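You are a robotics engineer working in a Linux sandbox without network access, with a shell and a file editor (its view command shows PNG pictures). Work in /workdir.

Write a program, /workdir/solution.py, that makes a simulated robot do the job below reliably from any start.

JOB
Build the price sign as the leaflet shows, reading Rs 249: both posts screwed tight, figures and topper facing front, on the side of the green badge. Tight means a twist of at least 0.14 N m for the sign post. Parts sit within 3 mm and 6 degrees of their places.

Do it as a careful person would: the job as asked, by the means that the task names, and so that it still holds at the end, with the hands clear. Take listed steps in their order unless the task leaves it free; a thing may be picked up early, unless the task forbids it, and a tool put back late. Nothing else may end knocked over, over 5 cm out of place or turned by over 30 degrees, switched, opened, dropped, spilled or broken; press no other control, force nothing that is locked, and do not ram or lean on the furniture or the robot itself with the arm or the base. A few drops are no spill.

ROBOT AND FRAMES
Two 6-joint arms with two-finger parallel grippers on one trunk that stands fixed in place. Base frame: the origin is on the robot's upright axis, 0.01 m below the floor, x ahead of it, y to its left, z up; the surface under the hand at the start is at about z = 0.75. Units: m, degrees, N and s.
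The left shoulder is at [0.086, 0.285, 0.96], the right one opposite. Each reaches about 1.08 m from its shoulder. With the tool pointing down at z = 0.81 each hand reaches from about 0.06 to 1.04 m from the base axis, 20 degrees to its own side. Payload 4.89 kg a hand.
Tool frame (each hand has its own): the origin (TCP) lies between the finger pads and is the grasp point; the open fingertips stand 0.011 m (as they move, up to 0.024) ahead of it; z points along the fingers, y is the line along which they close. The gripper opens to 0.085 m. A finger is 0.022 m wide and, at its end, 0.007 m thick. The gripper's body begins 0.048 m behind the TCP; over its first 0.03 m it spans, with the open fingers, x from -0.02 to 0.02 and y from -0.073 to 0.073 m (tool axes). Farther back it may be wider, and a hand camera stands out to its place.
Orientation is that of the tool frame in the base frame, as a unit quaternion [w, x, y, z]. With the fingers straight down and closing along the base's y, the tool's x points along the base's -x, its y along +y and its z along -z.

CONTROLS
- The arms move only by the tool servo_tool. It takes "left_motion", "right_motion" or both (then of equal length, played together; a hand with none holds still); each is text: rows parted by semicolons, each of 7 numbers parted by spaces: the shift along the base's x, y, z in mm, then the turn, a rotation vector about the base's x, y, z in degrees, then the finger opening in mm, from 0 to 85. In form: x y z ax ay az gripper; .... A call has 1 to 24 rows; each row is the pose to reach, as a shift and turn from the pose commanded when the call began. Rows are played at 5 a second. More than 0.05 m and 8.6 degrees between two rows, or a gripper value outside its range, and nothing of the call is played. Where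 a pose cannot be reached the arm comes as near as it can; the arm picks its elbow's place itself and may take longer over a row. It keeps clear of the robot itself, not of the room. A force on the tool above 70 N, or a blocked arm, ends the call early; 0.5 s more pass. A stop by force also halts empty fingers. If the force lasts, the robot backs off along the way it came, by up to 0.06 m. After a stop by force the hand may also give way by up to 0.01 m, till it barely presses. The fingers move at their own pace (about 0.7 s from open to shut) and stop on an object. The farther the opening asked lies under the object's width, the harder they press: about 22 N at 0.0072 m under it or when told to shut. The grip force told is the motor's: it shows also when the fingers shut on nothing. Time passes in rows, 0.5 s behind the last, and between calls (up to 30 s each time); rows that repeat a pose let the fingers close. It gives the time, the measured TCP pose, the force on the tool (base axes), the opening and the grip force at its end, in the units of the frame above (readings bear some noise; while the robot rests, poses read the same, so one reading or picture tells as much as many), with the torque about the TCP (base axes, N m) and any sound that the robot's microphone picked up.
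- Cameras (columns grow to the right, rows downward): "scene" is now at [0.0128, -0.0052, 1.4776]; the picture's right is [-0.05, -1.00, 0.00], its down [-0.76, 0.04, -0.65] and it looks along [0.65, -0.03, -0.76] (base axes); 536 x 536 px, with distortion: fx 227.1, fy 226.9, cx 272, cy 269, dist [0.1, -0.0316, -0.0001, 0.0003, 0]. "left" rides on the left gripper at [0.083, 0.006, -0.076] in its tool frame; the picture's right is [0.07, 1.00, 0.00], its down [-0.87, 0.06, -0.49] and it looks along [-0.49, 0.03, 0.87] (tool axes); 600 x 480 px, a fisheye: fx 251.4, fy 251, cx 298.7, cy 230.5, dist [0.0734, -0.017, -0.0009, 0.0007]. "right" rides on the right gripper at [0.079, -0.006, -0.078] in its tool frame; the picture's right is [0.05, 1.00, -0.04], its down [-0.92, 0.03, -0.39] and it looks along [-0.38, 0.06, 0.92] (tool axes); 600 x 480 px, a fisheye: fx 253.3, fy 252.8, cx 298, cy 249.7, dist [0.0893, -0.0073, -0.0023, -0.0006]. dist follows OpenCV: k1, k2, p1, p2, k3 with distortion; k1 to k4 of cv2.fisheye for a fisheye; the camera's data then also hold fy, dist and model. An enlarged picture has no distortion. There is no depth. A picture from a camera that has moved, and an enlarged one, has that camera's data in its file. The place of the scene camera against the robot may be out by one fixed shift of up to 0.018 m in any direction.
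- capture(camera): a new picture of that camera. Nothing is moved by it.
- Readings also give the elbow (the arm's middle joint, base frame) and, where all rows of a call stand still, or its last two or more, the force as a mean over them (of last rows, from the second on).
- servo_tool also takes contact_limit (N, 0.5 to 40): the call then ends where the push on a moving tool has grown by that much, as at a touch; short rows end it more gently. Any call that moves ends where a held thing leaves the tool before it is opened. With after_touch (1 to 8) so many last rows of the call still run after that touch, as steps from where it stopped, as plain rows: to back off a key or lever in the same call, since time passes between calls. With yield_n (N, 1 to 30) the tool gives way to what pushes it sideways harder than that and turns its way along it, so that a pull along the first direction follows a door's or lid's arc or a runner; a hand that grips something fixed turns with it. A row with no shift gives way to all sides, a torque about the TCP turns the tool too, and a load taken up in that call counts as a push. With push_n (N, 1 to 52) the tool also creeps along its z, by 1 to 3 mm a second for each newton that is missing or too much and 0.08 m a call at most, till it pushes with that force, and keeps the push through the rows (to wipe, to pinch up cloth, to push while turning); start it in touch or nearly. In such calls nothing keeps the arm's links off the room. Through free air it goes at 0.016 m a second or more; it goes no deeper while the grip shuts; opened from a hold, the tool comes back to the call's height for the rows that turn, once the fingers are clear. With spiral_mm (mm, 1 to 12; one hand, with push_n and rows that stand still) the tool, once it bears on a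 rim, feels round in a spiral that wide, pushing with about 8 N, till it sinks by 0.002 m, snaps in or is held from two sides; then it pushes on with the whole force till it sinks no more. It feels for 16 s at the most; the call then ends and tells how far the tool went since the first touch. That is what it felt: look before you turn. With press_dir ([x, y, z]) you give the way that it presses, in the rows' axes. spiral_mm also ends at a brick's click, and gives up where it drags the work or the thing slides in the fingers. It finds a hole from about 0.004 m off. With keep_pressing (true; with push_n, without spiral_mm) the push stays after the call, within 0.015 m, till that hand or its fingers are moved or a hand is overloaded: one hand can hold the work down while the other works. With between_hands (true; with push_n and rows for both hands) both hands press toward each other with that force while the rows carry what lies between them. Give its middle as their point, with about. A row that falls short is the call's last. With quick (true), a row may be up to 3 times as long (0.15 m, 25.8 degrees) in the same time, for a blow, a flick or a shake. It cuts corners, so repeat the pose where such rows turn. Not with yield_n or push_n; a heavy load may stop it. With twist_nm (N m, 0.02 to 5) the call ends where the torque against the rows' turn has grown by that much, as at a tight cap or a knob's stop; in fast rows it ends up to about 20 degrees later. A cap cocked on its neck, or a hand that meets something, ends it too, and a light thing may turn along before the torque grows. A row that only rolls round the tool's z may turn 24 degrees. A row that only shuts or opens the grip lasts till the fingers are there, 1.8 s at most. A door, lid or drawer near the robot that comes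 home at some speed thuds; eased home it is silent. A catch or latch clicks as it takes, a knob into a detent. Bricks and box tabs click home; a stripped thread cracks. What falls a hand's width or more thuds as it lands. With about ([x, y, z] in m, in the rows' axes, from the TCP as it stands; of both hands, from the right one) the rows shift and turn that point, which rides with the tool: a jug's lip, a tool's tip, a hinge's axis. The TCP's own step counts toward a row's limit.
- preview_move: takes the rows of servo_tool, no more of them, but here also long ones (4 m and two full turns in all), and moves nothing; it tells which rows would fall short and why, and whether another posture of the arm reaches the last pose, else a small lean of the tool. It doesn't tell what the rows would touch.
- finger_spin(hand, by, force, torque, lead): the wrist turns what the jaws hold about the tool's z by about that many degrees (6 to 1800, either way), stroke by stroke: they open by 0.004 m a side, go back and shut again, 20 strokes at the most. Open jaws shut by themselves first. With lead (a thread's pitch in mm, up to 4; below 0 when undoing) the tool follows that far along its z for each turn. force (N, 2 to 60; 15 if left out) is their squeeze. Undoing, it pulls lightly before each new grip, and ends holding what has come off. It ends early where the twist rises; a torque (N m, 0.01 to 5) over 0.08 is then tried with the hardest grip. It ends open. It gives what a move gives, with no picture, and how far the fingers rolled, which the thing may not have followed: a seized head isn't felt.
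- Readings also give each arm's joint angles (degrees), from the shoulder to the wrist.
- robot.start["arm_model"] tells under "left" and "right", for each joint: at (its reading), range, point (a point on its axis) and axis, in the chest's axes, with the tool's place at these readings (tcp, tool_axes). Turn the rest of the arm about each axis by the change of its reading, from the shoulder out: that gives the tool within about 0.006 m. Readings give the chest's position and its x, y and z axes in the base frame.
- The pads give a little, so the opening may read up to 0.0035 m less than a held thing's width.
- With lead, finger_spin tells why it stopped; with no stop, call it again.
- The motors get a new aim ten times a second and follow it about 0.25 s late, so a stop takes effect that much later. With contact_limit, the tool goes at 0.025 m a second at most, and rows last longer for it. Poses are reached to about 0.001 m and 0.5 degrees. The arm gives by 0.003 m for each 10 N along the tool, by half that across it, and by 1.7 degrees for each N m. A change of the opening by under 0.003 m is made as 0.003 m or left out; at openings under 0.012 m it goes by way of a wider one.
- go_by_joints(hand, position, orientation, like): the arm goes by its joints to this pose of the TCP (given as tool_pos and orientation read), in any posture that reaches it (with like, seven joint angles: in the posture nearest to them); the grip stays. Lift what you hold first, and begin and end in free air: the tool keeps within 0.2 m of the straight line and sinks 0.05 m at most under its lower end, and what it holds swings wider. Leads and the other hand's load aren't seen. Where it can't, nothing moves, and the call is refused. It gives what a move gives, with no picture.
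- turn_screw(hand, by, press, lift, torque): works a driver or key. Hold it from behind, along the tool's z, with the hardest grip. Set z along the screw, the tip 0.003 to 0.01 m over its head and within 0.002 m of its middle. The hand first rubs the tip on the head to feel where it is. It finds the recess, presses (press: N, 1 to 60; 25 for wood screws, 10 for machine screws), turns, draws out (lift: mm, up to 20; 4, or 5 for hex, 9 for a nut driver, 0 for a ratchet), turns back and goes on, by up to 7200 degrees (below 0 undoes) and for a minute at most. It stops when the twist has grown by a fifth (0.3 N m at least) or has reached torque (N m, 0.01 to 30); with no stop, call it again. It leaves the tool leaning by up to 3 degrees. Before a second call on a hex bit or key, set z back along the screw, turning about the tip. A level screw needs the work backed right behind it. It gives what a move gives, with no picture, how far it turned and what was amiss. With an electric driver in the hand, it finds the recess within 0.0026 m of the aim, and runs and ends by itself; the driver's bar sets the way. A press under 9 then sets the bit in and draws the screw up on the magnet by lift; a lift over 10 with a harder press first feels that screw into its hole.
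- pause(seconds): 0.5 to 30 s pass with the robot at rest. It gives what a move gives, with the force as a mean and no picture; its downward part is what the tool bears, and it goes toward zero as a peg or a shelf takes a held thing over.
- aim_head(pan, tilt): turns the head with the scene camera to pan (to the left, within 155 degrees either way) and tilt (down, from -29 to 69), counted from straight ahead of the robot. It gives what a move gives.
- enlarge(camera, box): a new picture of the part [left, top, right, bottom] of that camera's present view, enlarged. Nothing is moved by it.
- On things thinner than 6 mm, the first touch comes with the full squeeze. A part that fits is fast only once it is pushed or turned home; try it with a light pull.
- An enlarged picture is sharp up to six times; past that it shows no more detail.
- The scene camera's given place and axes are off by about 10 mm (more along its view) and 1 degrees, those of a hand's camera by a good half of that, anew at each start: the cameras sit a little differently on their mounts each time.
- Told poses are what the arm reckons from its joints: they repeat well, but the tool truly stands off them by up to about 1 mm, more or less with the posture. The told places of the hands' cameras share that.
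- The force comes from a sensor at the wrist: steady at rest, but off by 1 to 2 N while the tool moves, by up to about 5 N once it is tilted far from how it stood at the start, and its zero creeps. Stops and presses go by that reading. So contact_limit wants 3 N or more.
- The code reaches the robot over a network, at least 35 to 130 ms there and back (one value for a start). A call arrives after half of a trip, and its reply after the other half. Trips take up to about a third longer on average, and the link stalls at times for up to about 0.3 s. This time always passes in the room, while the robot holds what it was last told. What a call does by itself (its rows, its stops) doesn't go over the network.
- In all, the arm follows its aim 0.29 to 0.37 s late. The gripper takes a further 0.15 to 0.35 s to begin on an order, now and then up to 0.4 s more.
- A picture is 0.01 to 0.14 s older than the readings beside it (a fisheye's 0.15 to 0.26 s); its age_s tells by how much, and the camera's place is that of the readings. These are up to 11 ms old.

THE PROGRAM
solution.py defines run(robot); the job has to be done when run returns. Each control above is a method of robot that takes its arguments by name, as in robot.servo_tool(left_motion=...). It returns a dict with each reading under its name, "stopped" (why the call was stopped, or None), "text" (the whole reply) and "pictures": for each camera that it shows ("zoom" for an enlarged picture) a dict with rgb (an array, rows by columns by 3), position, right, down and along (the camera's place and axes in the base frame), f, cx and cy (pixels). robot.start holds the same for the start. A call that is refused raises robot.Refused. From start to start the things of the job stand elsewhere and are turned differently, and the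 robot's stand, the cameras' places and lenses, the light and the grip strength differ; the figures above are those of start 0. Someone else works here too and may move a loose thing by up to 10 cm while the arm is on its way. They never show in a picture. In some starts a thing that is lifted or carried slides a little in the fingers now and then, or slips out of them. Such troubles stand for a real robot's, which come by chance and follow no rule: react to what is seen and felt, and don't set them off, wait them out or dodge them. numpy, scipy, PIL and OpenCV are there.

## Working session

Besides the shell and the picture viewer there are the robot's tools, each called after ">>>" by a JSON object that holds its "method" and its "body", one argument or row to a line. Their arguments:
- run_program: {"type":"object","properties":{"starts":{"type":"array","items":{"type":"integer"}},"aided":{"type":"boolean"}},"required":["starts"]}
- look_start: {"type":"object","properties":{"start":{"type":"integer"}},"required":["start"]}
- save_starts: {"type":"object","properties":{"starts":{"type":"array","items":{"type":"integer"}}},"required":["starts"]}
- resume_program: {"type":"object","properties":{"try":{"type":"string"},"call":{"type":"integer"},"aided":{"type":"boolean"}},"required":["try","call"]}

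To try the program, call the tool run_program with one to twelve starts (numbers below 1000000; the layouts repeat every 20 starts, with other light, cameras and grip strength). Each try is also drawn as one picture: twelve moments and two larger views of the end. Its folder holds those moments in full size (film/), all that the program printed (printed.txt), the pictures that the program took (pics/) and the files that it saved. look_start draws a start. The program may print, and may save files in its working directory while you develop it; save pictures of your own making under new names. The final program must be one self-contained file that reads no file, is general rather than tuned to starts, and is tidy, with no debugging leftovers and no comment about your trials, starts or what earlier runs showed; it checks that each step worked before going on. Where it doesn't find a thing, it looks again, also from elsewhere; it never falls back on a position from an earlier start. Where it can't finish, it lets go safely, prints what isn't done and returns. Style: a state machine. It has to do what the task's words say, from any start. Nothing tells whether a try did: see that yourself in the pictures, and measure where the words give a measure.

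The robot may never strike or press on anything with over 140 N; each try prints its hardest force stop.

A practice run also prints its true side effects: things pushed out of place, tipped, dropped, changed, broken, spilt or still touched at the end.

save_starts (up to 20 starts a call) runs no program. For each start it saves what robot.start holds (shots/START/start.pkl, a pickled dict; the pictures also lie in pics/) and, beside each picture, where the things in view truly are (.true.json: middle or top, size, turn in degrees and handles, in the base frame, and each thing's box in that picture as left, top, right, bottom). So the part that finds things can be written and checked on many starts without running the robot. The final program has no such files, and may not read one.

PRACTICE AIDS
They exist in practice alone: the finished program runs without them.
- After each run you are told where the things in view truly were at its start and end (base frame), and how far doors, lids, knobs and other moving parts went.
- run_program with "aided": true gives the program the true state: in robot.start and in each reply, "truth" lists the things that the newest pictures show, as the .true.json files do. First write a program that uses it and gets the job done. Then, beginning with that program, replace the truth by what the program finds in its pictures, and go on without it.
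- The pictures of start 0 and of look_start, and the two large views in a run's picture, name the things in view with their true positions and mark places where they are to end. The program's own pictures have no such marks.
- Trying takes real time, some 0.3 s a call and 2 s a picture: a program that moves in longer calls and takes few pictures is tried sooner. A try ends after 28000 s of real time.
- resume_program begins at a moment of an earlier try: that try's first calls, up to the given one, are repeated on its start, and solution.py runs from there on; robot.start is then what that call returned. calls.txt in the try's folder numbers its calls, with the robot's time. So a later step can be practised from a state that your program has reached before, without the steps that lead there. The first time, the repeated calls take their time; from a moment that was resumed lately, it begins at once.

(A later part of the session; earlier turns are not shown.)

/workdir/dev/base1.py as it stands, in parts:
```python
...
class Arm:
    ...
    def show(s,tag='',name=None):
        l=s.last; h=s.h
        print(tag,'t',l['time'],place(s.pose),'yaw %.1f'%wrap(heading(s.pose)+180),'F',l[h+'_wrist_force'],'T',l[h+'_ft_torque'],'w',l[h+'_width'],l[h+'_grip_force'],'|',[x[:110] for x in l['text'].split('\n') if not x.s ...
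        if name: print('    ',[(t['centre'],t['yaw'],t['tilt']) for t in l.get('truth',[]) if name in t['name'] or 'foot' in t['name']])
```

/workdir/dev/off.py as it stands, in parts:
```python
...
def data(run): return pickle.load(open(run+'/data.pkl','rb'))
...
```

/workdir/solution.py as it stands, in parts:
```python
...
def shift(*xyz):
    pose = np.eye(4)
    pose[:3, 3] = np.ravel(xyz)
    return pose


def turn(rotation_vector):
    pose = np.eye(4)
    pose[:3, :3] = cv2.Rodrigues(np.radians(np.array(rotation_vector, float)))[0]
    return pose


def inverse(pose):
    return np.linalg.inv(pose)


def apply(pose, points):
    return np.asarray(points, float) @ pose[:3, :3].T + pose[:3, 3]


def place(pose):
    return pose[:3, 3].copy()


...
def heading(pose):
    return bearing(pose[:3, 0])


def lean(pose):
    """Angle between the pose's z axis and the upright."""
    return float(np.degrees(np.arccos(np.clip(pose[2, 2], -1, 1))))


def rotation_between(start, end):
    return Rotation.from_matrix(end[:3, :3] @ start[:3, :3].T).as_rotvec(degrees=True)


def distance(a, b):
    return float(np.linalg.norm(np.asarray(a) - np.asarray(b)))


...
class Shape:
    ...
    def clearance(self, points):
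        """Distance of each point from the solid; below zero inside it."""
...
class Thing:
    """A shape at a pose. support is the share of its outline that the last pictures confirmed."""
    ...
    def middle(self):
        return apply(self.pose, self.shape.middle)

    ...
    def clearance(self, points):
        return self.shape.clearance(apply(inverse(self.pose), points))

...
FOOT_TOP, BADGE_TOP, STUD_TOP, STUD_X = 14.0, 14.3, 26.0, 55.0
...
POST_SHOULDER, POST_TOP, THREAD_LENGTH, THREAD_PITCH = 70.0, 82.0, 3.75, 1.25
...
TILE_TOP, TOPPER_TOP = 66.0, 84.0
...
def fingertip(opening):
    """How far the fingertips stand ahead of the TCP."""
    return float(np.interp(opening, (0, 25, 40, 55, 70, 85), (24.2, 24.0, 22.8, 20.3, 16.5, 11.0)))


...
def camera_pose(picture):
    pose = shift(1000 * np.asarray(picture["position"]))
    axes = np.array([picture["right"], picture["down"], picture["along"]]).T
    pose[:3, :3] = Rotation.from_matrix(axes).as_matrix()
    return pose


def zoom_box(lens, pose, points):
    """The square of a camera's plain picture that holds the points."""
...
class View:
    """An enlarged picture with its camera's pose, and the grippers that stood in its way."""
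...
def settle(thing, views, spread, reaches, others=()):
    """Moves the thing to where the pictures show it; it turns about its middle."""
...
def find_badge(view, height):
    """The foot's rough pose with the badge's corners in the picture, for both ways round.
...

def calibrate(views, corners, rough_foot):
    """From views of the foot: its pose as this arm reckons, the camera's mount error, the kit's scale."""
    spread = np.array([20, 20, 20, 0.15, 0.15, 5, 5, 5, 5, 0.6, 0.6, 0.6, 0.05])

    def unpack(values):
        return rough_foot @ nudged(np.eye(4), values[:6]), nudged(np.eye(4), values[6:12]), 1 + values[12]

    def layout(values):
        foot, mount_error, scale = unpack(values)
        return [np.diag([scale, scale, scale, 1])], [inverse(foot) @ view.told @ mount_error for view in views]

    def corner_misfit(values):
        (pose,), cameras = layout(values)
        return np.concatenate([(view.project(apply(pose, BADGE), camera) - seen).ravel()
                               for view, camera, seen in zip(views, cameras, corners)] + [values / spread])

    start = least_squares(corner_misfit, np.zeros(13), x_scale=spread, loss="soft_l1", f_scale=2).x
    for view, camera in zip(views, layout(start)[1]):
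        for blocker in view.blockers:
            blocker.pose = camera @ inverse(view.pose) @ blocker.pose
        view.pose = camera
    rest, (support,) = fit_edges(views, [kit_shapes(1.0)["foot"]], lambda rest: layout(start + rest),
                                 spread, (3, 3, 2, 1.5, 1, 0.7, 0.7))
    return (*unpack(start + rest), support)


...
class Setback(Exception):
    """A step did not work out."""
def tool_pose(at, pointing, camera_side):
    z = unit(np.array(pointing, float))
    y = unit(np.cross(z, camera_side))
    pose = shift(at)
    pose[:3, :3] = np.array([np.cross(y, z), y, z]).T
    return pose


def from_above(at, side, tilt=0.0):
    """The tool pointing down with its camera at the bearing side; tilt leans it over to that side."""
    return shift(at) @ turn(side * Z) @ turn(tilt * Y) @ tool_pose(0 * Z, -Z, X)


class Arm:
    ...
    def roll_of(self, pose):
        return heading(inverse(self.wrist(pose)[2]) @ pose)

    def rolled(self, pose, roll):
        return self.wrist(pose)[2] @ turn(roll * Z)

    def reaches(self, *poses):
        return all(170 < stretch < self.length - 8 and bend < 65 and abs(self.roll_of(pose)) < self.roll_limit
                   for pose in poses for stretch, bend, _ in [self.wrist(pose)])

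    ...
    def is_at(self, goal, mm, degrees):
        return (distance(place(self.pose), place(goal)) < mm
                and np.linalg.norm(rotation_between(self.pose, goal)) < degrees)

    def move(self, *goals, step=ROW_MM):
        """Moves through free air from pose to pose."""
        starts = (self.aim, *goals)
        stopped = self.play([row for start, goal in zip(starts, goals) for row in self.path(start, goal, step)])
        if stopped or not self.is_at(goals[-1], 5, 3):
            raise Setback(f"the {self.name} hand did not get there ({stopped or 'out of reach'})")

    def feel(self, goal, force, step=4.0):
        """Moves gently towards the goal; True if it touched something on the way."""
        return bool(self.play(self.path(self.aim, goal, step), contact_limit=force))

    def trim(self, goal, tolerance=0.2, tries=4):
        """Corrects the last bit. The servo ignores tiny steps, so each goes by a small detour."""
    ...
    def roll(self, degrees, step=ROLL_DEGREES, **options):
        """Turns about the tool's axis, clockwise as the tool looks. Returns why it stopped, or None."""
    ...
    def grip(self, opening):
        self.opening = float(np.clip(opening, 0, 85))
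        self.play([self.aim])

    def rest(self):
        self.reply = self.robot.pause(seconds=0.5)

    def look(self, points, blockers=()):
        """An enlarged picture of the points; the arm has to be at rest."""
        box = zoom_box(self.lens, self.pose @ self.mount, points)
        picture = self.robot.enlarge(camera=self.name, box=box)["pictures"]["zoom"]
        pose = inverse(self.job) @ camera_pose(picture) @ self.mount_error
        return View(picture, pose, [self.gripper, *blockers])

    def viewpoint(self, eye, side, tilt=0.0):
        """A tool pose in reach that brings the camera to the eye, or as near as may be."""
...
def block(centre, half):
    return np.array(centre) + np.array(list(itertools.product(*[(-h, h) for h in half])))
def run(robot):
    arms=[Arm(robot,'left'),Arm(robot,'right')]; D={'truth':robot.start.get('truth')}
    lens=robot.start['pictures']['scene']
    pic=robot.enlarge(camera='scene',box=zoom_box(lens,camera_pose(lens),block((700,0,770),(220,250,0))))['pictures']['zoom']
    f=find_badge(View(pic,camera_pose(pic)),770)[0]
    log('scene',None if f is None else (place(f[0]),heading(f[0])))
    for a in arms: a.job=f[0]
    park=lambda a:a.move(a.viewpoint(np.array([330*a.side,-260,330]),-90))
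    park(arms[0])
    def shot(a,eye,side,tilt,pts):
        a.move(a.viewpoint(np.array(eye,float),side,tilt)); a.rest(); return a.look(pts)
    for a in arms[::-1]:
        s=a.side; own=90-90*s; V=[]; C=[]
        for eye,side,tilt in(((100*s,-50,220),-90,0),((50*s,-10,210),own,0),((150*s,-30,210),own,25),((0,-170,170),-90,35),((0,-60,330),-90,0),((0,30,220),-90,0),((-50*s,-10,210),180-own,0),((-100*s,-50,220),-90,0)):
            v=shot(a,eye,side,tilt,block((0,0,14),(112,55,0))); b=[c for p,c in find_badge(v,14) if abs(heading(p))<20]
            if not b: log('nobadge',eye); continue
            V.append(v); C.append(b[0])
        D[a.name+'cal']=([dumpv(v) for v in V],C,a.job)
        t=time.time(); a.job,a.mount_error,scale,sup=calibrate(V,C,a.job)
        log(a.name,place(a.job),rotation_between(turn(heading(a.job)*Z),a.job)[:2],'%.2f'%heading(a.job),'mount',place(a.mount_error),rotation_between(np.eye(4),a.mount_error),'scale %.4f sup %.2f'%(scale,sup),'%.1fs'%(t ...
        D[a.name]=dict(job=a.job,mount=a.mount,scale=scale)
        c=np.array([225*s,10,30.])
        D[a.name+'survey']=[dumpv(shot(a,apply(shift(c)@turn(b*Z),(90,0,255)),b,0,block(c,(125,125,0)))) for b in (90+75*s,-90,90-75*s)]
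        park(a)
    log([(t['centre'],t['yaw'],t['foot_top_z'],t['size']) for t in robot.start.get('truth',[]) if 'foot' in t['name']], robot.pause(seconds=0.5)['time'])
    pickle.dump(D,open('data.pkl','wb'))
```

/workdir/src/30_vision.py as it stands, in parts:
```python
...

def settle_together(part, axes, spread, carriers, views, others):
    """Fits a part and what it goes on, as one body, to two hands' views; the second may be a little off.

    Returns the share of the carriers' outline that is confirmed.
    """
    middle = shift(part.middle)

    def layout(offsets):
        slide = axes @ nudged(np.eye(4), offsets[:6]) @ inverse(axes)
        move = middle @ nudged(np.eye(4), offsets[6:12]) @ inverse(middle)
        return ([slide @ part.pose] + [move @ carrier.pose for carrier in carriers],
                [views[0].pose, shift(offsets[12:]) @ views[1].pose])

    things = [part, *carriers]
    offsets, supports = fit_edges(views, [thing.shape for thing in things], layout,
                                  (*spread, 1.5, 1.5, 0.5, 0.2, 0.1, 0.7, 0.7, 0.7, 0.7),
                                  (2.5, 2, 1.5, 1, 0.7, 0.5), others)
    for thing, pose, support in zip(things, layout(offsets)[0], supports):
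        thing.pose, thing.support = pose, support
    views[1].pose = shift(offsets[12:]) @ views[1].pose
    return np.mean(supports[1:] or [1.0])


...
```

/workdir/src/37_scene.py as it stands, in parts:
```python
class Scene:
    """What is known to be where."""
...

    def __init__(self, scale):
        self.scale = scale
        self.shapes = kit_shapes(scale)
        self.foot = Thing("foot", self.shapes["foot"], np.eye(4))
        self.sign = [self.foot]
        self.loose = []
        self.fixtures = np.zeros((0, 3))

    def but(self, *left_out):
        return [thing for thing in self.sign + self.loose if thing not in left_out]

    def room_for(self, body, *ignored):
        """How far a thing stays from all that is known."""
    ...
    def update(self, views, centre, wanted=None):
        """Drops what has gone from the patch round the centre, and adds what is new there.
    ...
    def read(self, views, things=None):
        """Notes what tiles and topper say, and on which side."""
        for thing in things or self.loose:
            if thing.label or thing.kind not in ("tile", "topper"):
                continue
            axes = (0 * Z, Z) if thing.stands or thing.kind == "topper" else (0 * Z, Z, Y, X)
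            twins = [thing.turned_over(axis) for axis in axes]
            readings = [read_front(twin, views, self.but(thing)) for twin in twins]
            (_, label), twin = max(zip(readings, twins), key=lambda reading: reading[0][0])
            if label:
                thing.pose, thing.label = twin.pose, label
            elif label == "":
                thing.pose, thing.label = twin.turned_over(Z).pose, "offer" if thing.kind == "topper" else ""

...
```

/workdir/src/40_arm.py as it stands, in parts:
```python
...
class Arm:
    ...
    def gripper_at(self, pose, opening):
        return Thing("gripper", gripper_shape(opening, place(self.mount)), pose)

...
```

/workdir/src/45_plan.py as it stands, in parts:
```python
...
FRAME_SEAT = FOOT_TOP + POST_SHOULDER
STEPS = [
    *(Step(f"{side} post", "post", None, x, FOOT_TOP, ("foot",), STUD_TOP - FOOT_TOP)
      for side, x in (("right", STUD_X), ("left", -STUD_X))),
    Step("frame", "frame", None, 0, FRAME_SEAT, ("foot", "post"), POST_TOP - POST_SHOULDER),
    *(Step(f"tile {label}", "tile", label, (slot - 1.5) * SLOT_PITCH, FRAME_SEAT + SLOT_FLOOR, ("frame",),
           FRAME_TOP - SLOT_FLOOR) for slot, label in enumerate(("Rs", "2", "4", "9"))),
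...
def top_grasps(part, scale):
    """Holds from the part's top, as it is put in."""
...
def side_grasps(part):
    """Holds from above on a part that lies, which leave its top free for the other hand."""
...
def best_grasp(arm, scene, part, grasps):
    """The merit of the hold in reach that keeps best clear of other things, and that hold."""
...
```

```bash
cd /workdir && cat > src/47_hands.py <<'E'
class Hands:
    """Both arms over the scene: how they get about, and how they look at it."""

    LOOSE_TOP = FOOT_TOP + TOPPER_TOP
    LEAFLET_Y = 190.0

    def __init__(self, robot):
        readings = dict(robot.start)
        self.arms = [Arm(robot, name, readings) for name in ("left", "right")]
        self.scene = Scene(1.0)

    def other(self, arm):
        return self.arms[arm is self.arms[0]]

    def nearest_first(self, point):
        return sorted(self.arms, key=lambda arm: -arm.side * point[0])

    def travel(self, arm, goal, roughly=False):
        """Up, across above everything on the way, and down to the goal."""
        if arm.is_at(goal, 3, 2):
            return
        ends = (arm.aim, goal)
        top, hang = self.LOOSE_TOP, 35.0
        way = np.linspace(place(arm.aim), place(goal), 30) * (1, 1, 0)
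        if self.scene.foot.clearance(way).min() < 135:
            top = max(top, *(thing.corners[:, 2].max() for thing in self.scene.sign))
        if arm.load:
            hang = max(hang, *(end[2, 3] - apply(end @ arm.in_hand, arm.load.shape.corners)[:, 2].min() for end in ends))
        arm.move(*(shift(max(0.0, top + hang + 22 - end[2, 3]) * Z) @ end for end in ends), goal, roughly=roughly)

    def park(self, arm):
        self.go_to_view(arm, np.array([330.0 * arm.side, -260, 330]), -90)

    def go_to_view(self, arm, eye, side, tilt=0.0):
        pose = arm.viewpoint(np.minimum(eye, (np.inf, self.LEAFLET_Y, np.inf)), side, tilt)
        while self.scene.room_for(arm.gripper_at(pose, 85)) < 15:
            pose = shift(10 * Z) @ pose
        arm.opening = arm.opening if arm.load else 85.0
        self.travel(arm, pose, roughly=True)

    def view_from(self, arm, eye, side, tilt, points):
        self.go_to_view(arm, np.array(eye, float), side, tilt)
        arm.rest()
        return arm.look(points)

    def watch(self, arm, point):
        """Puts the arm's camera before the point, to look at it from the front."""
        side = -90 + 22 * arm.side
        self.go_to_view(arm, point + apply(turn(side * Z), (265, 0, 135)), side, 50)

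    def views_of(self, arm, points):
        """The points as this hand and as the other hand see them."""
        arm.rest()
        return [one.look(points, [self.other(one).gripper]) for one in (arm, self.other(arm))]

    def calibrate(self, arm):
        """Ties the arm and its camera to the foot. Returns the kit's scale."""
        s, views, corners = arm.side, [], []
        self.park(self.other(arm))
        for *eye, side, tilt in ((150 * s, -30, 210, arm.outward, 25), (50 * s, -10, 210, arm.outward, 0),
                                 (100 * s, -50, 220, -90, 0), (0, -170, 170, -90, 35), (0, -60, 330, -90, 0),
                                 (0, 30, 220, -90, 0), (-100 * s, -50, 220, -90, 0),
                                 (-50 * s, -10, 210, 180 - arm.outward, 0)):
            view = self.view_from(arm, eye, side, tilt, block(FOOT_TOP * Z, (112, 55, 0)))
            for foot, pixels in find_badge(view, FOOT_TOP):
                if abs(heading(foot)) < 60:
                    views.append(view)
                    corners.append(pixels)
        if len(views) < 5:
            raise Setback(f"the {arm.name} camera does not see the badge")
        job, mount_error, scale, support = calibrate(views, corners, arm.job)
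        if support < 0.8:
            raise Setback(f"the {arm.name} camera's views of the foot do not agree")
        arm.job, arm.mount_error = job, mount_error
        return scale

    def survey(self, spot, wanted=None):
        """Looks at the work surface round the spot from three sides."""
        centre = np.array([*spot[:2], 30.0])
        arm = self.nearest_first(centre)[0]
        self.park(self.other(arm))
        views = [self.view_from(arm, centre + apply(turn(side * Z), (90, 0, 255)), side, 0, block(centre, (135, 135, 0)))
                 for side in (90 - 75 * arm.side, -90, 90 + 75 * arm.side)]
        self.scene.update(views, centre, wanted)

    def read(self, thing):
        """Looks at the printed side of a standing tile or topper until it can be read."""
        arm = self.nearest_first(thing.middle)[0]
        for swing in (0, 30, -30, 0):
            if thing.label or not thing.stands:
                return
            self.park(self.other(arm))
            side = heading(thing.pose) - 90 + swing
            unread = [other.corners for other in self.scene.loose
                      if other.kind == thing.kind and not other.label and distance(other.middle, thing.middle) < 130]
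            eye = thing.middle * (1, 1, 0) + apply(turn(side * Z), (105, 0, 200))
            self.scene.read([self.view_from(arm, eye, side, 0, np.vstack(unread))])


E
cat > src/50_job.py <<'E'
# ----------------------------------------------------------------------------
# The job, as a state machine. Each state's method returns the next state.
# ----------------------------------------------------------------------------

class State(enum.Enum):
    FIND_FOOT = "find_foot"
    CALIBRATE = "calibrate"
    FIND_PART = "find_part"
    PICK = "pick"
    HAND_OVER = "hand_over"
    ALIGN = "align"
    INSERT = "insert"
    SCREW = "screw"
    CHECK = "check"
    RECOVER = "recover"
    FINISH = "finish"
    END = "end"


class Job:
    STATIONS = [(-225, 10), (225, 10), (0, 0), (-220, -170), (0, -170), (220, -170), (-420, 0), (420, 0)]
    IN_THE_FINGERS = (1.5, 0.7, 1.5, 0.4, 2.0, 0.5)
    SLID = (5.0, 0.7, 6.0, 0.4, 7.0, 0.5)
    MOST_SETBACKS = 6

    def __init__(self, robot):
        self.robot = robot
        self.hands = Hands(robot)
        self.steps = list(STEPS)
        self.arm = self.hands.arms[0]
        self.part = self.grasp = None
        self.last_seen = None
        self.setbacks = 0
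        self.failed = None

    @property
    def scene(self):
        return self.hands.scene

    @property
    def helper(self):
        return self.hands.other(self.arm)

    @property
    def step(self):
        return self.steps[0]

    @property
    def carriers(self):
        return [thing for thing in self.scene.sign if thing.kind in self.step.carriers]

    def seat(self, height=0.0):
        """The present part's place, or a pose so much above it."""
        carrier = self.carriers[0]
        base = FRAME_SEAT if carrier.kind == "frame" else 0.0
        return carrier.pose @ shift(self.scene.scale * np.array([self.step.x, 0, self.step.z - base]) + height * Z)

    def tool_over_seat(self, arm, in_hand, height):
        """The tool's pose with the part so high above its place. A post may be turned at will."""
        pose = self.seat(height) @ inverse(in_hand)
        if self.step.kind == "post":
            pose = self.seat(height) @ turn((arm.outward - heading(pose)) * Z) @ inverse(in_hand)
        return pose

    def can_insert(self, arm, grasp):
        return arm.reaches(*(self.tool_over_seat(arm, inverse(grasp.pose), height)
                             for height in (0, self.step.depth + 8)))

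    def run(self):
        state = State.FIND_FOOT
        while state is not State.END:
            try:
                state = getattr(self, state.value)()
            except (Setback, self.robot.Refused) as setback:
                print(f"Setback in {state.value}: {setback}")
                self.failed, self.setbacks = state, self.setbacks + 1
                if state is State.FINISH:
                    state = State.END
                else:
                    state = State.RECOVER if self.setbacks <= self.MOST_SETBACKS else State.FINISH
        print("Not done: " + ", ".join(step.name for step in self.steps) if self.steps else "The sign is built.")

    def find_foot(self):
        lens = self.robot.capture(camera="scene")["pictures"]["scene"]
        box = zoom_box(lens, camera_pose(lens), block((700, 0, 770), (220, 250, 0)))
        picture = self.robot.enlarge(camera="scene", box=box)["pictures"]["zoom"]
        found = find_badge(View(picture, camera_pose(picture)), 770)
        if not found:
            raise Setback("the badge is not in sight")
        for arm in self.hands.arms:
            arm.job = found[0][0]
        return State.CALIBRATE

    def calibrate(self):
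        self.hands.scene = Scene(np.mean([self.hands.calibrate(arm) for arm in self.hands.arms]))
        for station in self.STATIONS[1::-1]:
            self.hands.survey(station)
        return State.FIND_PART

    def find_part(self):
        home = (225 if self.step.kind == "tile" else -225, 10)
        stations = sorted(self.STATIONS, key=lambda station: distance(station, self.last_seen or home))
        if not self.last_seen and self.choose_part():
            return State.PICK
        for station in [self.last_seen] * bool(self.last_seen) + stations:
            self.hands.survey(station, self.step.kind)
            if self.choose_part():
                self.last_seen = None
                return State.PICK
        raise Setback(f"the {self.step.name} is nowhere to be taken")

    def choose_part(self):
        """Picks out the part, the arm and the hold for this step. False if there is none."""
        parts = [thing for thing in self.scene.loose if thing.kind == self.step.kind]
        for part in parts:
            if not any(other.label == self.step.label for other in parts):
                self.hands.read(part)
        best = -np.inf
        for part in [part for part in parts if part.label == self.step.label]:
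            for far, arm in enumerate(self.hands.nearest_first(part.middle)):
                if part.stands:
                    grasps = [grasp._replace(cost=grasp.cost + 0.5 * (grasp.pose[0, 0] * arm.side < 0))
                              for grasp in top_grasps(part, self.scene.scale) if self.can_insert(arm, grasp)]
                else:
                    grasps = side_grasps(part)
                merit, grasp = best_grasp(arm, self.scene, part, grasps)
                if merit - 3 * far > best:
                    best, self.arm, self.part, self.grasp = merit - 3 * far, arm, part, grasp
        return best > -np.inf

    def pick(self):
        arm, part, grasp = self.arm, self.part, self.grasp
        self.hands.park(self.helper)
        self.last_seen = tuple(part.middle[:2])

        def above(height):
            pose = part.pose @ grasp.pose
            return pose @ shift((max(height, pose[2, 3] + 30) - pose[2, 3]) / pose[2, 2] * Z)

        arm.opening = 85.0
        self.hands.travel(arm, above(130))
        arm.rest()
        view = arm.look(block(part.middle, np.ptp(part.corners, axis=0) / 2 + (15, 15, 0)))
        if settle(part, [view], (1.5, 1.5, 0.3, 0.2, 0.2, 2), self.scene.but(part), restarts=3).support < 0.5:
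            self.scene.loose.remove(part)
            raise Setback(f"the {self.step.name} is no longer where it was")
        arm.grip(grasp.opening)
        arm.move(above(122))
        goal = part.pose @ grasp.pose
        if arm.feel(goal, 5, step=5) and not arm.is_at(goal, 2.5, 3):
            raise Setback(f"the hand met something on its way to the {self.step.name}")
        self.close_on(arm, part, grasp)
        self.scene.loose.remove(part)
        arm.move(shift(20 * Z) @ arm.aim, step=5)
        self.last_seen = None
        return State.ALIGN if part.stands else State.HAND_OVER

    def close_on(self, arm, part, grasp):
        arm.grip(0)
        if not max(grasp.width - 3.6, 2) < arm.width < grasp.width + 2:
            raise Setback(f"the fingers did not close on the {self.step.name}")
        arm.hold(part)
        arm.in_hand = shift(-apply(arm.in_hand, part.shape.middle)[1] * part.stands * Y) @ arm.in_hand

    def measure_load(self, carriers=()):
        """Measures how the part sits in the fingers, and where its carriers are."""
        arm, part = self.arm, self.part
        points = np.vstack([part.corners, apply(self.seat(), part.shape.corners)] if carriers else [part.corners])
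        views = self.hands.views_of(arm, block(points.mean(0), np.ptp(points, axis=0) / 2 + (20, 20, 5)))
        pads, others = arm.pose @ shift(12 * Z), self.scene.but(part, *carriers)
        settle(part, views, self.SLID, self.scene.but(part), pads, restarts=15)
        support = settle_together(part, pads, self.IN_THE_FINGERS, carriers, views, others)
        if part.support < 0.4:
            raise Setback(f"the {self.step.name} cannot be made out in the fingers")
        arm.hold(part)
        if support < 0.4:
            raise Setback("the sign is not where it was")
        return views

    def hand_over(self):
        giver, taker, part = self.arm, self.helper, self.part
        pose, grasp = self.plan_hand_over()
        self.hands.travel(giver, pose)
        taker.opening = grasp.opening + 6
        self.hands.travel(taker, part.pose @ grasp.pose @ shift(-65 * Z))
        view = self.measure_load()[1]
        goal = shift(place(taker.pose @ taker.mount) - view.eye) @ part.pose @ grasp.pose
        taker.move(goal @ shift(-55 * Z))
        if taker.feel(goal, 5, step=5):
            raise Setback("the hands met something as they closed in")
        self.close_on(taker, part, grasp)
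        giver.load, self.arm = None, taker
        giver.grip(giver.width + 16)
        giver.move(giver.aim @ shift(-70 * Z), step=15)
        self.grasp = grasp
        self.hands.park(giver)
        return State.ALIGN

    def plan_hand_over(self):
        """A pose in which the hand offers the part's top to the other hand, and that hand's hold."""
        giver, taker, part = self.arm, self.helper, self.part
        grasps = [grasp for grasp in top_grasps(part, self.scene.scale)
                  if not grasp.cost and abs(grasp.pose[1, 1]) > 0.99 and self.can_insert(taker, grasp)]
        for height, ahead, swing in itertools.product((140, 200, 260), (170, 230, 110), (0, -20, 20, -40, 40)):
            spot = shift(place(self.scene.foot.pose) + (0, -ahead, height)) @ turn(swing * Z)
            pose = spot @ tool_pose(0 * Z, (-giver.side, 0, -1), Z) @ inverse(tool_pose(0 * Z, Z, giver.in_hand[:3, 2]))
            offered = Thing(part.kind, part.shape, pose @ giver.in_hand)
            for grasp in sorted(grasps, key=lambda grasp: (offered.pose @ grasp.pose)[1, 0]):
                hold = offered.pose @ grasp.pose
                bodies = (offered, giver.gripper_at(pose, giver.width), taker.gripper_at(hold, grasp.opening))
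                if (giver.reaches(pose) and taker.reaches(hold, hold @ shift(-65 * Z))
                        and min(self.scene.room_for(body) for body in bodies) > 20):
                    return pose, grasp
        raise Setback("the hands cannot meet")

    def align(self):
        arm, depth = self.arm, self.scene.scale * self.step.depth
        self.hands.travel(arm, self.tool_over_seat(arm, arm.in_hand, depth + 22), roughly=True)
        self.hands.watch(self.helper, place(self.seat(depth)))
        self.measure_load(self.carriers)
        arm.move(self.tool_over_seat(arm, arm.in_hand, depth + 5), step=10)
        self.measure_load(self.carriers)
        arm.trim(self.tool_over_seat(arm, arm.in_hand, depth + 3), tries=2)
        return State.INSERT

    def insert(self):
        arm, part = self.arm, self.part
        proud = THREAD_LENGTH if part.kind == "post" else 0.0
        down = place(self.seat(proud - 2.5)) - place(part.pose)
        arm.feel(shift(down[2] * self.seat()[:3, 2]) @ arm.aim, 4, step=2)
        if (inverse(self.seat(proud)) @ part.pose)[2, 3] > 2.5:
            arm.move(shift(8 * Z) @ arm.aim)
            raise Setback(f"the {self.step.name} did not go home")
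        arm.load = None
        self.scene.sign.append(part)
        arm.grip(arm.width + 11)
        return State.SCREW if part.kind == "post" else State.CHECK

    def screw(self):
        arm, scale = self.arm, self.scene.scale
        for _ in range(8):
            height = (inverse(self.seat()) @ self.part.pose)[2, 3].clip(0, THREAD_LENGTH)
            self.take_post(height + 41 * scale, 26, -160)
            start = arm.roll_of(arm.pose)
            stopped = arm.roll(320, lead=THREAD_PITCH, twist_nm=0.1)
            self.part.pose = self.seat(height - THREAD_PITCH * (arm.roll_of(arm.pose) - start) / 360)
            arm.grip(26)
            if stopped and self.tighten():
                return State.CHECK
        raise Setback(f"the {self.step.name} does not get tight")

    def take_post(self, tips_height, opening, roll):
        """Grips the post on its stud, with the last joint at roll."""
        arm = self.arm
        arm.opening = opening
        arm.roll(roll - arm.roll_of(arm.aim))
        goal = arm.rolled(self.seat(tips_height + fingertip(20)) @ from_above(0 * Z, 0), roll)
        arm.feel(goal, 5)
        arm.trim(goal, tolerance=0.5, tries=1)
        free = arm.twist
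        arm.grip(0)
        if arm.width < 10:
            raise Setback(f"the {self.step.name} is not on its stud")
        return free

    def tighten(self):
        arm = self.arm
        height = (inverse(self.seat()) @ self.part.pose)[2, 3].clip(0, THREAD_LENGTH)
        free = self.take_post(height + self.scene.scale * POST_TOP - 71, 36, -40)
        twists = []
        for _ in range(12):
            arm.roll(6, step=3)
            twists.append(arm.twist - free)
            if np.mean(twists[-3:]) > 0.2:
                break
        arm.grip(36)
        return np.mean(twists[-3:]) > 0.15

    def check(self):
        arm, part = self.arm, self.part
        arm.move(shift(45 * Z) @ arm.aim, step=15)
        arm.opening = 85.0
        arm.move(shift(45 * Z) @ self.tool_over_seat(arm, inverse(self.grasp.pose), 0), roughly=True)
        views = self.hands.views_of(arm, block(part.middle, np.ptp(part.corners, axis=0) / 2 + (20, 20, 5)))
        part.pose = self.seat()
        settle_together(part, shift(part.middle), (1, 1, 3, 1, 2, 1), self.carriers, views,
                        self.scene.but(part, *self.carriers))
        if part.support < 0.4 or distance(place(part.pose), place(self.seat())) > 2:
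            raise Setback(f"the {self.step.name} does not sit in its place")
        self.steps.pop(0)
        self.setbacks = 0
        return State.FIND_PART if self.steps else State.FINISH

    def recover(self):
        if self.failed in (State.FIND_FOOT, State.CALIBRATE):
            return State.FIND_FOOT
        self.arm.rest()
        for arm in (self.helper, self.arm):
            if arm.load and arm.width < 1.5:
                self.last_seen, arm.load = tuple(arm.load.middle[:2]), None
            if not arm.load and arm.opening < 85:
                arm.grip(max(arm.opening, arm.width + 10))
                arm.move(arm.aim @ shift(-70 * Z), step=15, roughly=True)
        if self.arm.load:
            return State.ALIGN if self.grasp.pose[2, 2] < -0.5 else State.HAND_OVER
        return State.FINISH if self.part in self.scene.sign else State.FIND_PART

    def finish(self):
        for arm in (self.helper, self.arm):
            self.hands.park(arm)
        return State.END


def run(robot):
    Job(robot).run()
E
cat > dev/trace.py <<'E'


# ---- development logging ----
import builtins, pickle, time, traceback
_f = open('out.txt', 'w'); _R = {}; _DUMP = {'views': [], 'events': []}
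np.set_printoptions(precision=2, suppress=True, linewidth=200, legacy='1.25')
def log(*a): builtins.print('%6.1f' % _R.get('time', 0), *a, file=_f, flush=True)
def print(*a): log('PRINT', *a); builtins.print(*a)
def six(p): return np.r_[place(p), rotation_between(np.eye(4), p)]
def _wrap(owner, name, after=None, before=None):
    old = getattr(owner, name) if owner else globals()[name]
    def new(*a, **k):
        b = before(*a, **k) if before else None
        r = old(*a, **k)
        if after: after(r, b, *a, **k)
        return r
    if owner: setattr(owner, name, new)
    else: globals()[name] = new
_n = [0]
def _v(r, b, self, picture, pose, blockers=()):
    _n[0] += 1; self.number = _n[0]
    _DUMP['views'].append(dict(number=_n[0], meta={k: v for k, v in picture.items() if k != 'rgb'}, pose=pose, blockers=[(x.shape.boxes, x.pose) for x in blockers]))
_wrap(View, '__init__', _v)
def _note(r, b, self, reply):
    _R.update(reply)
    t = reply['text']
    if reply['stopped'] or 'ound' in t or 'reach' in t: log('   !', self.name, (reply['stopped'] or '')[:110], '|', ' '.join(l[:160] for l in t.split('\n') if 'ound' in l or 'reach' in l), 'F', self.force, 'w%.1f' % self.width)
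_wrap(Arm, 'note', _note)
def _th(t): return (t.kind, t.pose.copy(), t.label, t.support)
def _truth(job, word=''):
    return [(t['name'], apply(inverse(job.arm.job), 1000 * np.array(t['centre'])), t.get('yaw'), t.get('tilt')) for t in _R.get('truth', []) if word in t['name']]
def _save(): pickle.dump(_DUMP, open('data.pkl', 'wb'))
def _state(name):
    def before(self):
        log('==', name, self.steps[0].name if self.steps else '', self.arm.name, 'call', _calls[0], 'cpu %.0f' % time.process_time())
        _DUMP['events'].append(('state', name, _n[0], _calls[0], dict(scale=self.scene.scale, sign=[_th(t) for t in self.scene.sign], loose=[_th(t) for t in self.scene.loose], fixtures=self.scene.fixtures, arms=[(a.job, a.mount_error) for a in self.hands.arms], steps=len(self.steps))))
    return before
for _s in State:
    if _s is not State.END: _wrap(Job, _s.value, before=_state(_s.value))
_wrap(None, 'calibrate', lambda r, b, V, *a: log('  cal', len(V), place(r[0]), '%.2f' % heading(r[0]), six(r[1]), 'scale %.4f sup %.2f' % r[2:]))
_wrap(Scene, 'update', lambda r, b, self, V, c, w=None: log('  survey', [v.number for v in V], c[:2], w, '; '.join('%s%s %s h%.0f l%.0f %.2f' % (t.kind, '' if t.label is None else '=' + t.label, t.middle.round().astype(int), heading(t.pose), lean(t.pose), t.support) for t in self.loose)))
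_wrap(None, 'read_front', lambda r, b, t, V, o: r[0] and len(V) < 3 and log('   read', [v.number for v in V], t.middle.round(), '%.2f' % r[0], repr(r[1])))
def _set(r, b, t, V, *a, **k):
    if len(V) < 3:
        log('   settle', t.kind, [v.number for v in V], 'moved', six(inverse(b) @ t.pose), 'sup %.2f' % t.support); _DUMP['events'].append(('fit', [(v.number, v.pose) for v in V], [_th(t)], b))
_wrap(None, 'settle', _set, lambda t, *a, **k: t.pose.copy())
def _tog(r, b, t, ax, sp, C, V, o):
    log('   together', six(inverse(b[0]) @ t.pose), 'sup %.2f' % t.support, 'carrier', six(inverse(b[1][0]) @ C[0].pose) if C else '', '%.2f' % r, 'cam', V[1].eye - b[2]); _DUMP['events'].append(('fit', [(v.number, v.pose) for v in V], [_th(x) for x in (t, *C)], b[0]))
_wrap(None, 'settle_together', _tog, lambda t, ax, sp, C, V, o: (t.pose.copy(), [c.pose.copy() for c in C], V[1].eye))
_wrap(Job, 'choose_part', lambda r, b, self: log('  choose', r, *((self.arm.name, self.part.middle, 'side %.0f' % heading(self.part.pose @ self.grasp.pose), place(self.grasp.pose), self.grasp[1:], 'room %.1f' % self.scene.room_for(self.arm.gripper_at(self.part.pose @ self.grasp.pose, self.grasp.opening), self.part)) if r else ())))
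_wrap(Arm, 'grip', lambda r, b, self, o: o == 0 and log('   grip', self.name, 'w %.1f' % self.width, 'F', self.force, self.readings[self.name + '_grip_force']))
_wrap(Arm, 'roll', lambda r, b, self, d, **k: self.opening == 0 and log('   roll %.0f -> %.0f' % (d, self.roll_of(self.pose)), 'tw %.3f' % self.twist, 'F', self.force))
_J = []
def _off(self): return six(inverse(_J[0].seat()) @ self.load.pose) if self.load else ''
_wrap(Arm, 'feel', lambda r, b, self, g, *a, **k: log('   feel', self.name, r, 'left', place(g) - place(self.pose), 'F', self.force, 'off', _off(self)))
_wrap(Arm, 'trim', lambda r, b, self, g, *a, **k: log('   trim', place(g) - place(self.pose), 'off', _off(self)))
_calls = [0]
class _Robot:
    def __init__(self, robot): self._r = robot; self.start = robot.start; self.Refused = robot.Refused
    def __getattr__(self, name):
        def call(**k):
            _calls[0] += 1
            return getattr(self._r, name)(**k)
        return call
def run(robot):
    try:
        _J.append(Job(_Robot(robot))); _J[0].run()
    except Exception:
        log(traceback.format_exc()); builtins.print(traceback.format_exc()[-600:])
    _save()
E
cat > dev/build.sh <<'E'
#!/bin/sh
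# dev/build.sh [extra files]: no argument = the final program
cd /workdir && cat src/*.py "$@" > solution.py && python -m py_compile solution.py && rm -rf __pycache__ && wc -l solution.py
E
chmod +x dev/build.sh; dev/build.sh dev/trace.py; python -c "import numpy; print(numpy.__version__)"
```

```text
1535 solution.py
2.3.5
```

>>> {"method": "run_program", "body": {
  "starts": [0,1],
  "aided": true
}}

```text
start 0: the program ran to its end; ended at 607 s after 405 calls; force stops 0; side effects: none; picture: runs/013_start0/film.png
truly, at the start (base frame, m): sign frame middle [0.708, 0.295, 0.789], turned -74.0 degrees; rupee tile middle [0.677, -0.086, 0.793], turned -102.0 degrees; two tile middle [0.579, -0.088, 0.793], turned -96.0 degrees; four tile middle [0.554, -0.144, 0.793], turned -91.0 degrees; nine tile middle [0.646, -0.235, 0.793], turned -96.0 degrees; offer topper middle [0.784, 0.253, 0.802], turned 84.0 degrees; sign post middle [0.612, 0.205, 0.801], turned 99.0 degrees; sign post middle [0.605, 0.313, 0.801], turned -53.0 degrees; seven tile middle [0.564, -0.226, 0.793], turned -96.0 degrees; five tile middle [0.653, -0.166, 0.793], turned -96.0 degrees; blue t-shirt middle [0.769, 0.649, 0.777], its own corners (two of the hem, then the upper outer ends) [[0.709, 0.673, 0.751], [0.728, 0.584, 0.751], [0.755, 0.554, 0.751], [0.734, 0.735, 0.751]], the middle of its top edge [0.866, 0.617, 0.751], 20% lying open; sign foot middle [0.658, 0.063, 0.774], turned -96.0 degrees; grey kit board middle [0.677, 0.061, 0.763], turned -96.0 degrees
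truly, at the end (base frame, m): sign frame middle [0.659, 0.064, 0.87], turned -96.0 degrees; rupee tile middle [0.665, 0.129, 0.889], turned -96.0 degrees; two tile middle [0.661, 0.085, 0.889], turned -97.0 degrees; four tile middle [0.656, 0.042, 0.889], turned -96.0 degrees; nine tile middle [0.652, -0.002, 0.889], turned -96.0 degrees; offer topper middle [0.659, 0.064, 0.925], turned -96.0 degrees; sign post middle [0.664, 0.116, 0.814], turned 140.0 degrees; sign post middle [0.653, 0.011, 0.814], turned -21.0 degrees; seven tile middle [0.564, -0.226, 0.793], turned -96.0 degrees; five tile middle [0.653, -0.166, 0.793], turned -96.0 degrees; blue t-shirt middle [0.769, 0.649, 0.777], its own corners (two of the hem, then the upper outer ends) [[0.709, 0.673, 0.751], [0.728, 0.584, 0.751], [0.755, 0.554, 0.751], [0.734, 0.735, 0.751]], the middle of its top edge [0.866, 0.617, 0.751], 20% lying open; sign foot middle [0.658, 0.063, 0.774], turned -96.0 degrees
Setback in insert: the frame did not go home
Setback in insert: the tile 9 did not go home
The sign is built.

start 1: the program ran to its end; ended at 646 s after 437 calls; force stops 0; side effects: none; picture: runs/013_start1/film.png
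truly, at the start (base frame, m): sign frame middle [0.746, 0.284, 0.789], turned -83.0 degrees; rupee tile middle [0.682, -0.098, 0.793], turned -86.0 degrees; two tile middle [0.717, -0.233, 0.793], turned 99.0 degrees; four tile middle [0.6, -0.152, 0.793], turned 76.0 degrees; nine tile middle [0.615, -0.099, 0.793], turned -89.0 degrees; offer topper middle [0.783, 0.278, 0.802], turned 91.0 degrees; sign post middle [0.605, 0.219, 0.771], turned -124.0 degrees; sign post middle [0.592, 0.284, 0.771], turned -138.0 degrees; seven tile middle [0.617, -0.242, 0.793], turned -89.0 degrees; five tile middle [0.701, -0.169, 0.793], turned -89.0 degrees; blue t-shirt middle [0.718, 0.662, 0.776], its own corners (two of the hem, then the upper outer ends) [[0.655, 0.679, 0.75], [0.685, 0.592, 0.75], [0.715, 0.565, 0.749], [0.673, 0.743, 0.749]], the middle of its top edge [0.818, 0.642, 0.75], 20% lying open; sign foot middle [0.677, 0.067, 0.773], turned -89.0 degrees; grey kit board middle [0.697, 0.067, 0.762], turned -89.0 degrees; price sign leaflet middle [0.982, 0.108, 0.881], turned -89.0 degrees
truly, at the end (base frame, m): sign frame middle [0.677, 0.067, 0.873], turned -89.0 degrees; rupee tile middle [0.677, 0.136, 0.893], turned -89.0 degrees; two tile middle [0.677, 0.09, 0.893], turned -89.0 degrees; four tile middle [0.678, 0.044, 0.893], turned -89.0 degrees; nine tile middle [0.679, -0.001, 0.893], turned -89.0 degrees; offer topper middle [0.678, 0.066, 0.93], turned -89.0 degrees; sign post middle [0.676, 0.121, 0.815], turned 25.0 degrees; sign post middle [0.678, 0.012, 0.815], turned -4.0 degrees; seven tile middle [0.617, -0.242, 0.793], turned -89.0 degrees; five tile middle [0.701, -0.169, 0.793], turned -89.0 degrees; blue t-shirt middle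 [0.718, 0.662, 0.776], its own corners (two of the hem, then the upper outer ends) [[0.655, 0.679, 0.75], [0.685, 0.592, 0.75], [0.715, 0.565, 0.749], [0.673, 0.743, 0.749]], the middle of its top edge [0.818, 0.642, 0.75], 20% lying open
Setback in insert: the frame did not go home
Setback in insert: the tile 9 did not go home
Setback in insert: the tile 9 did not go home
The sign is built.
```

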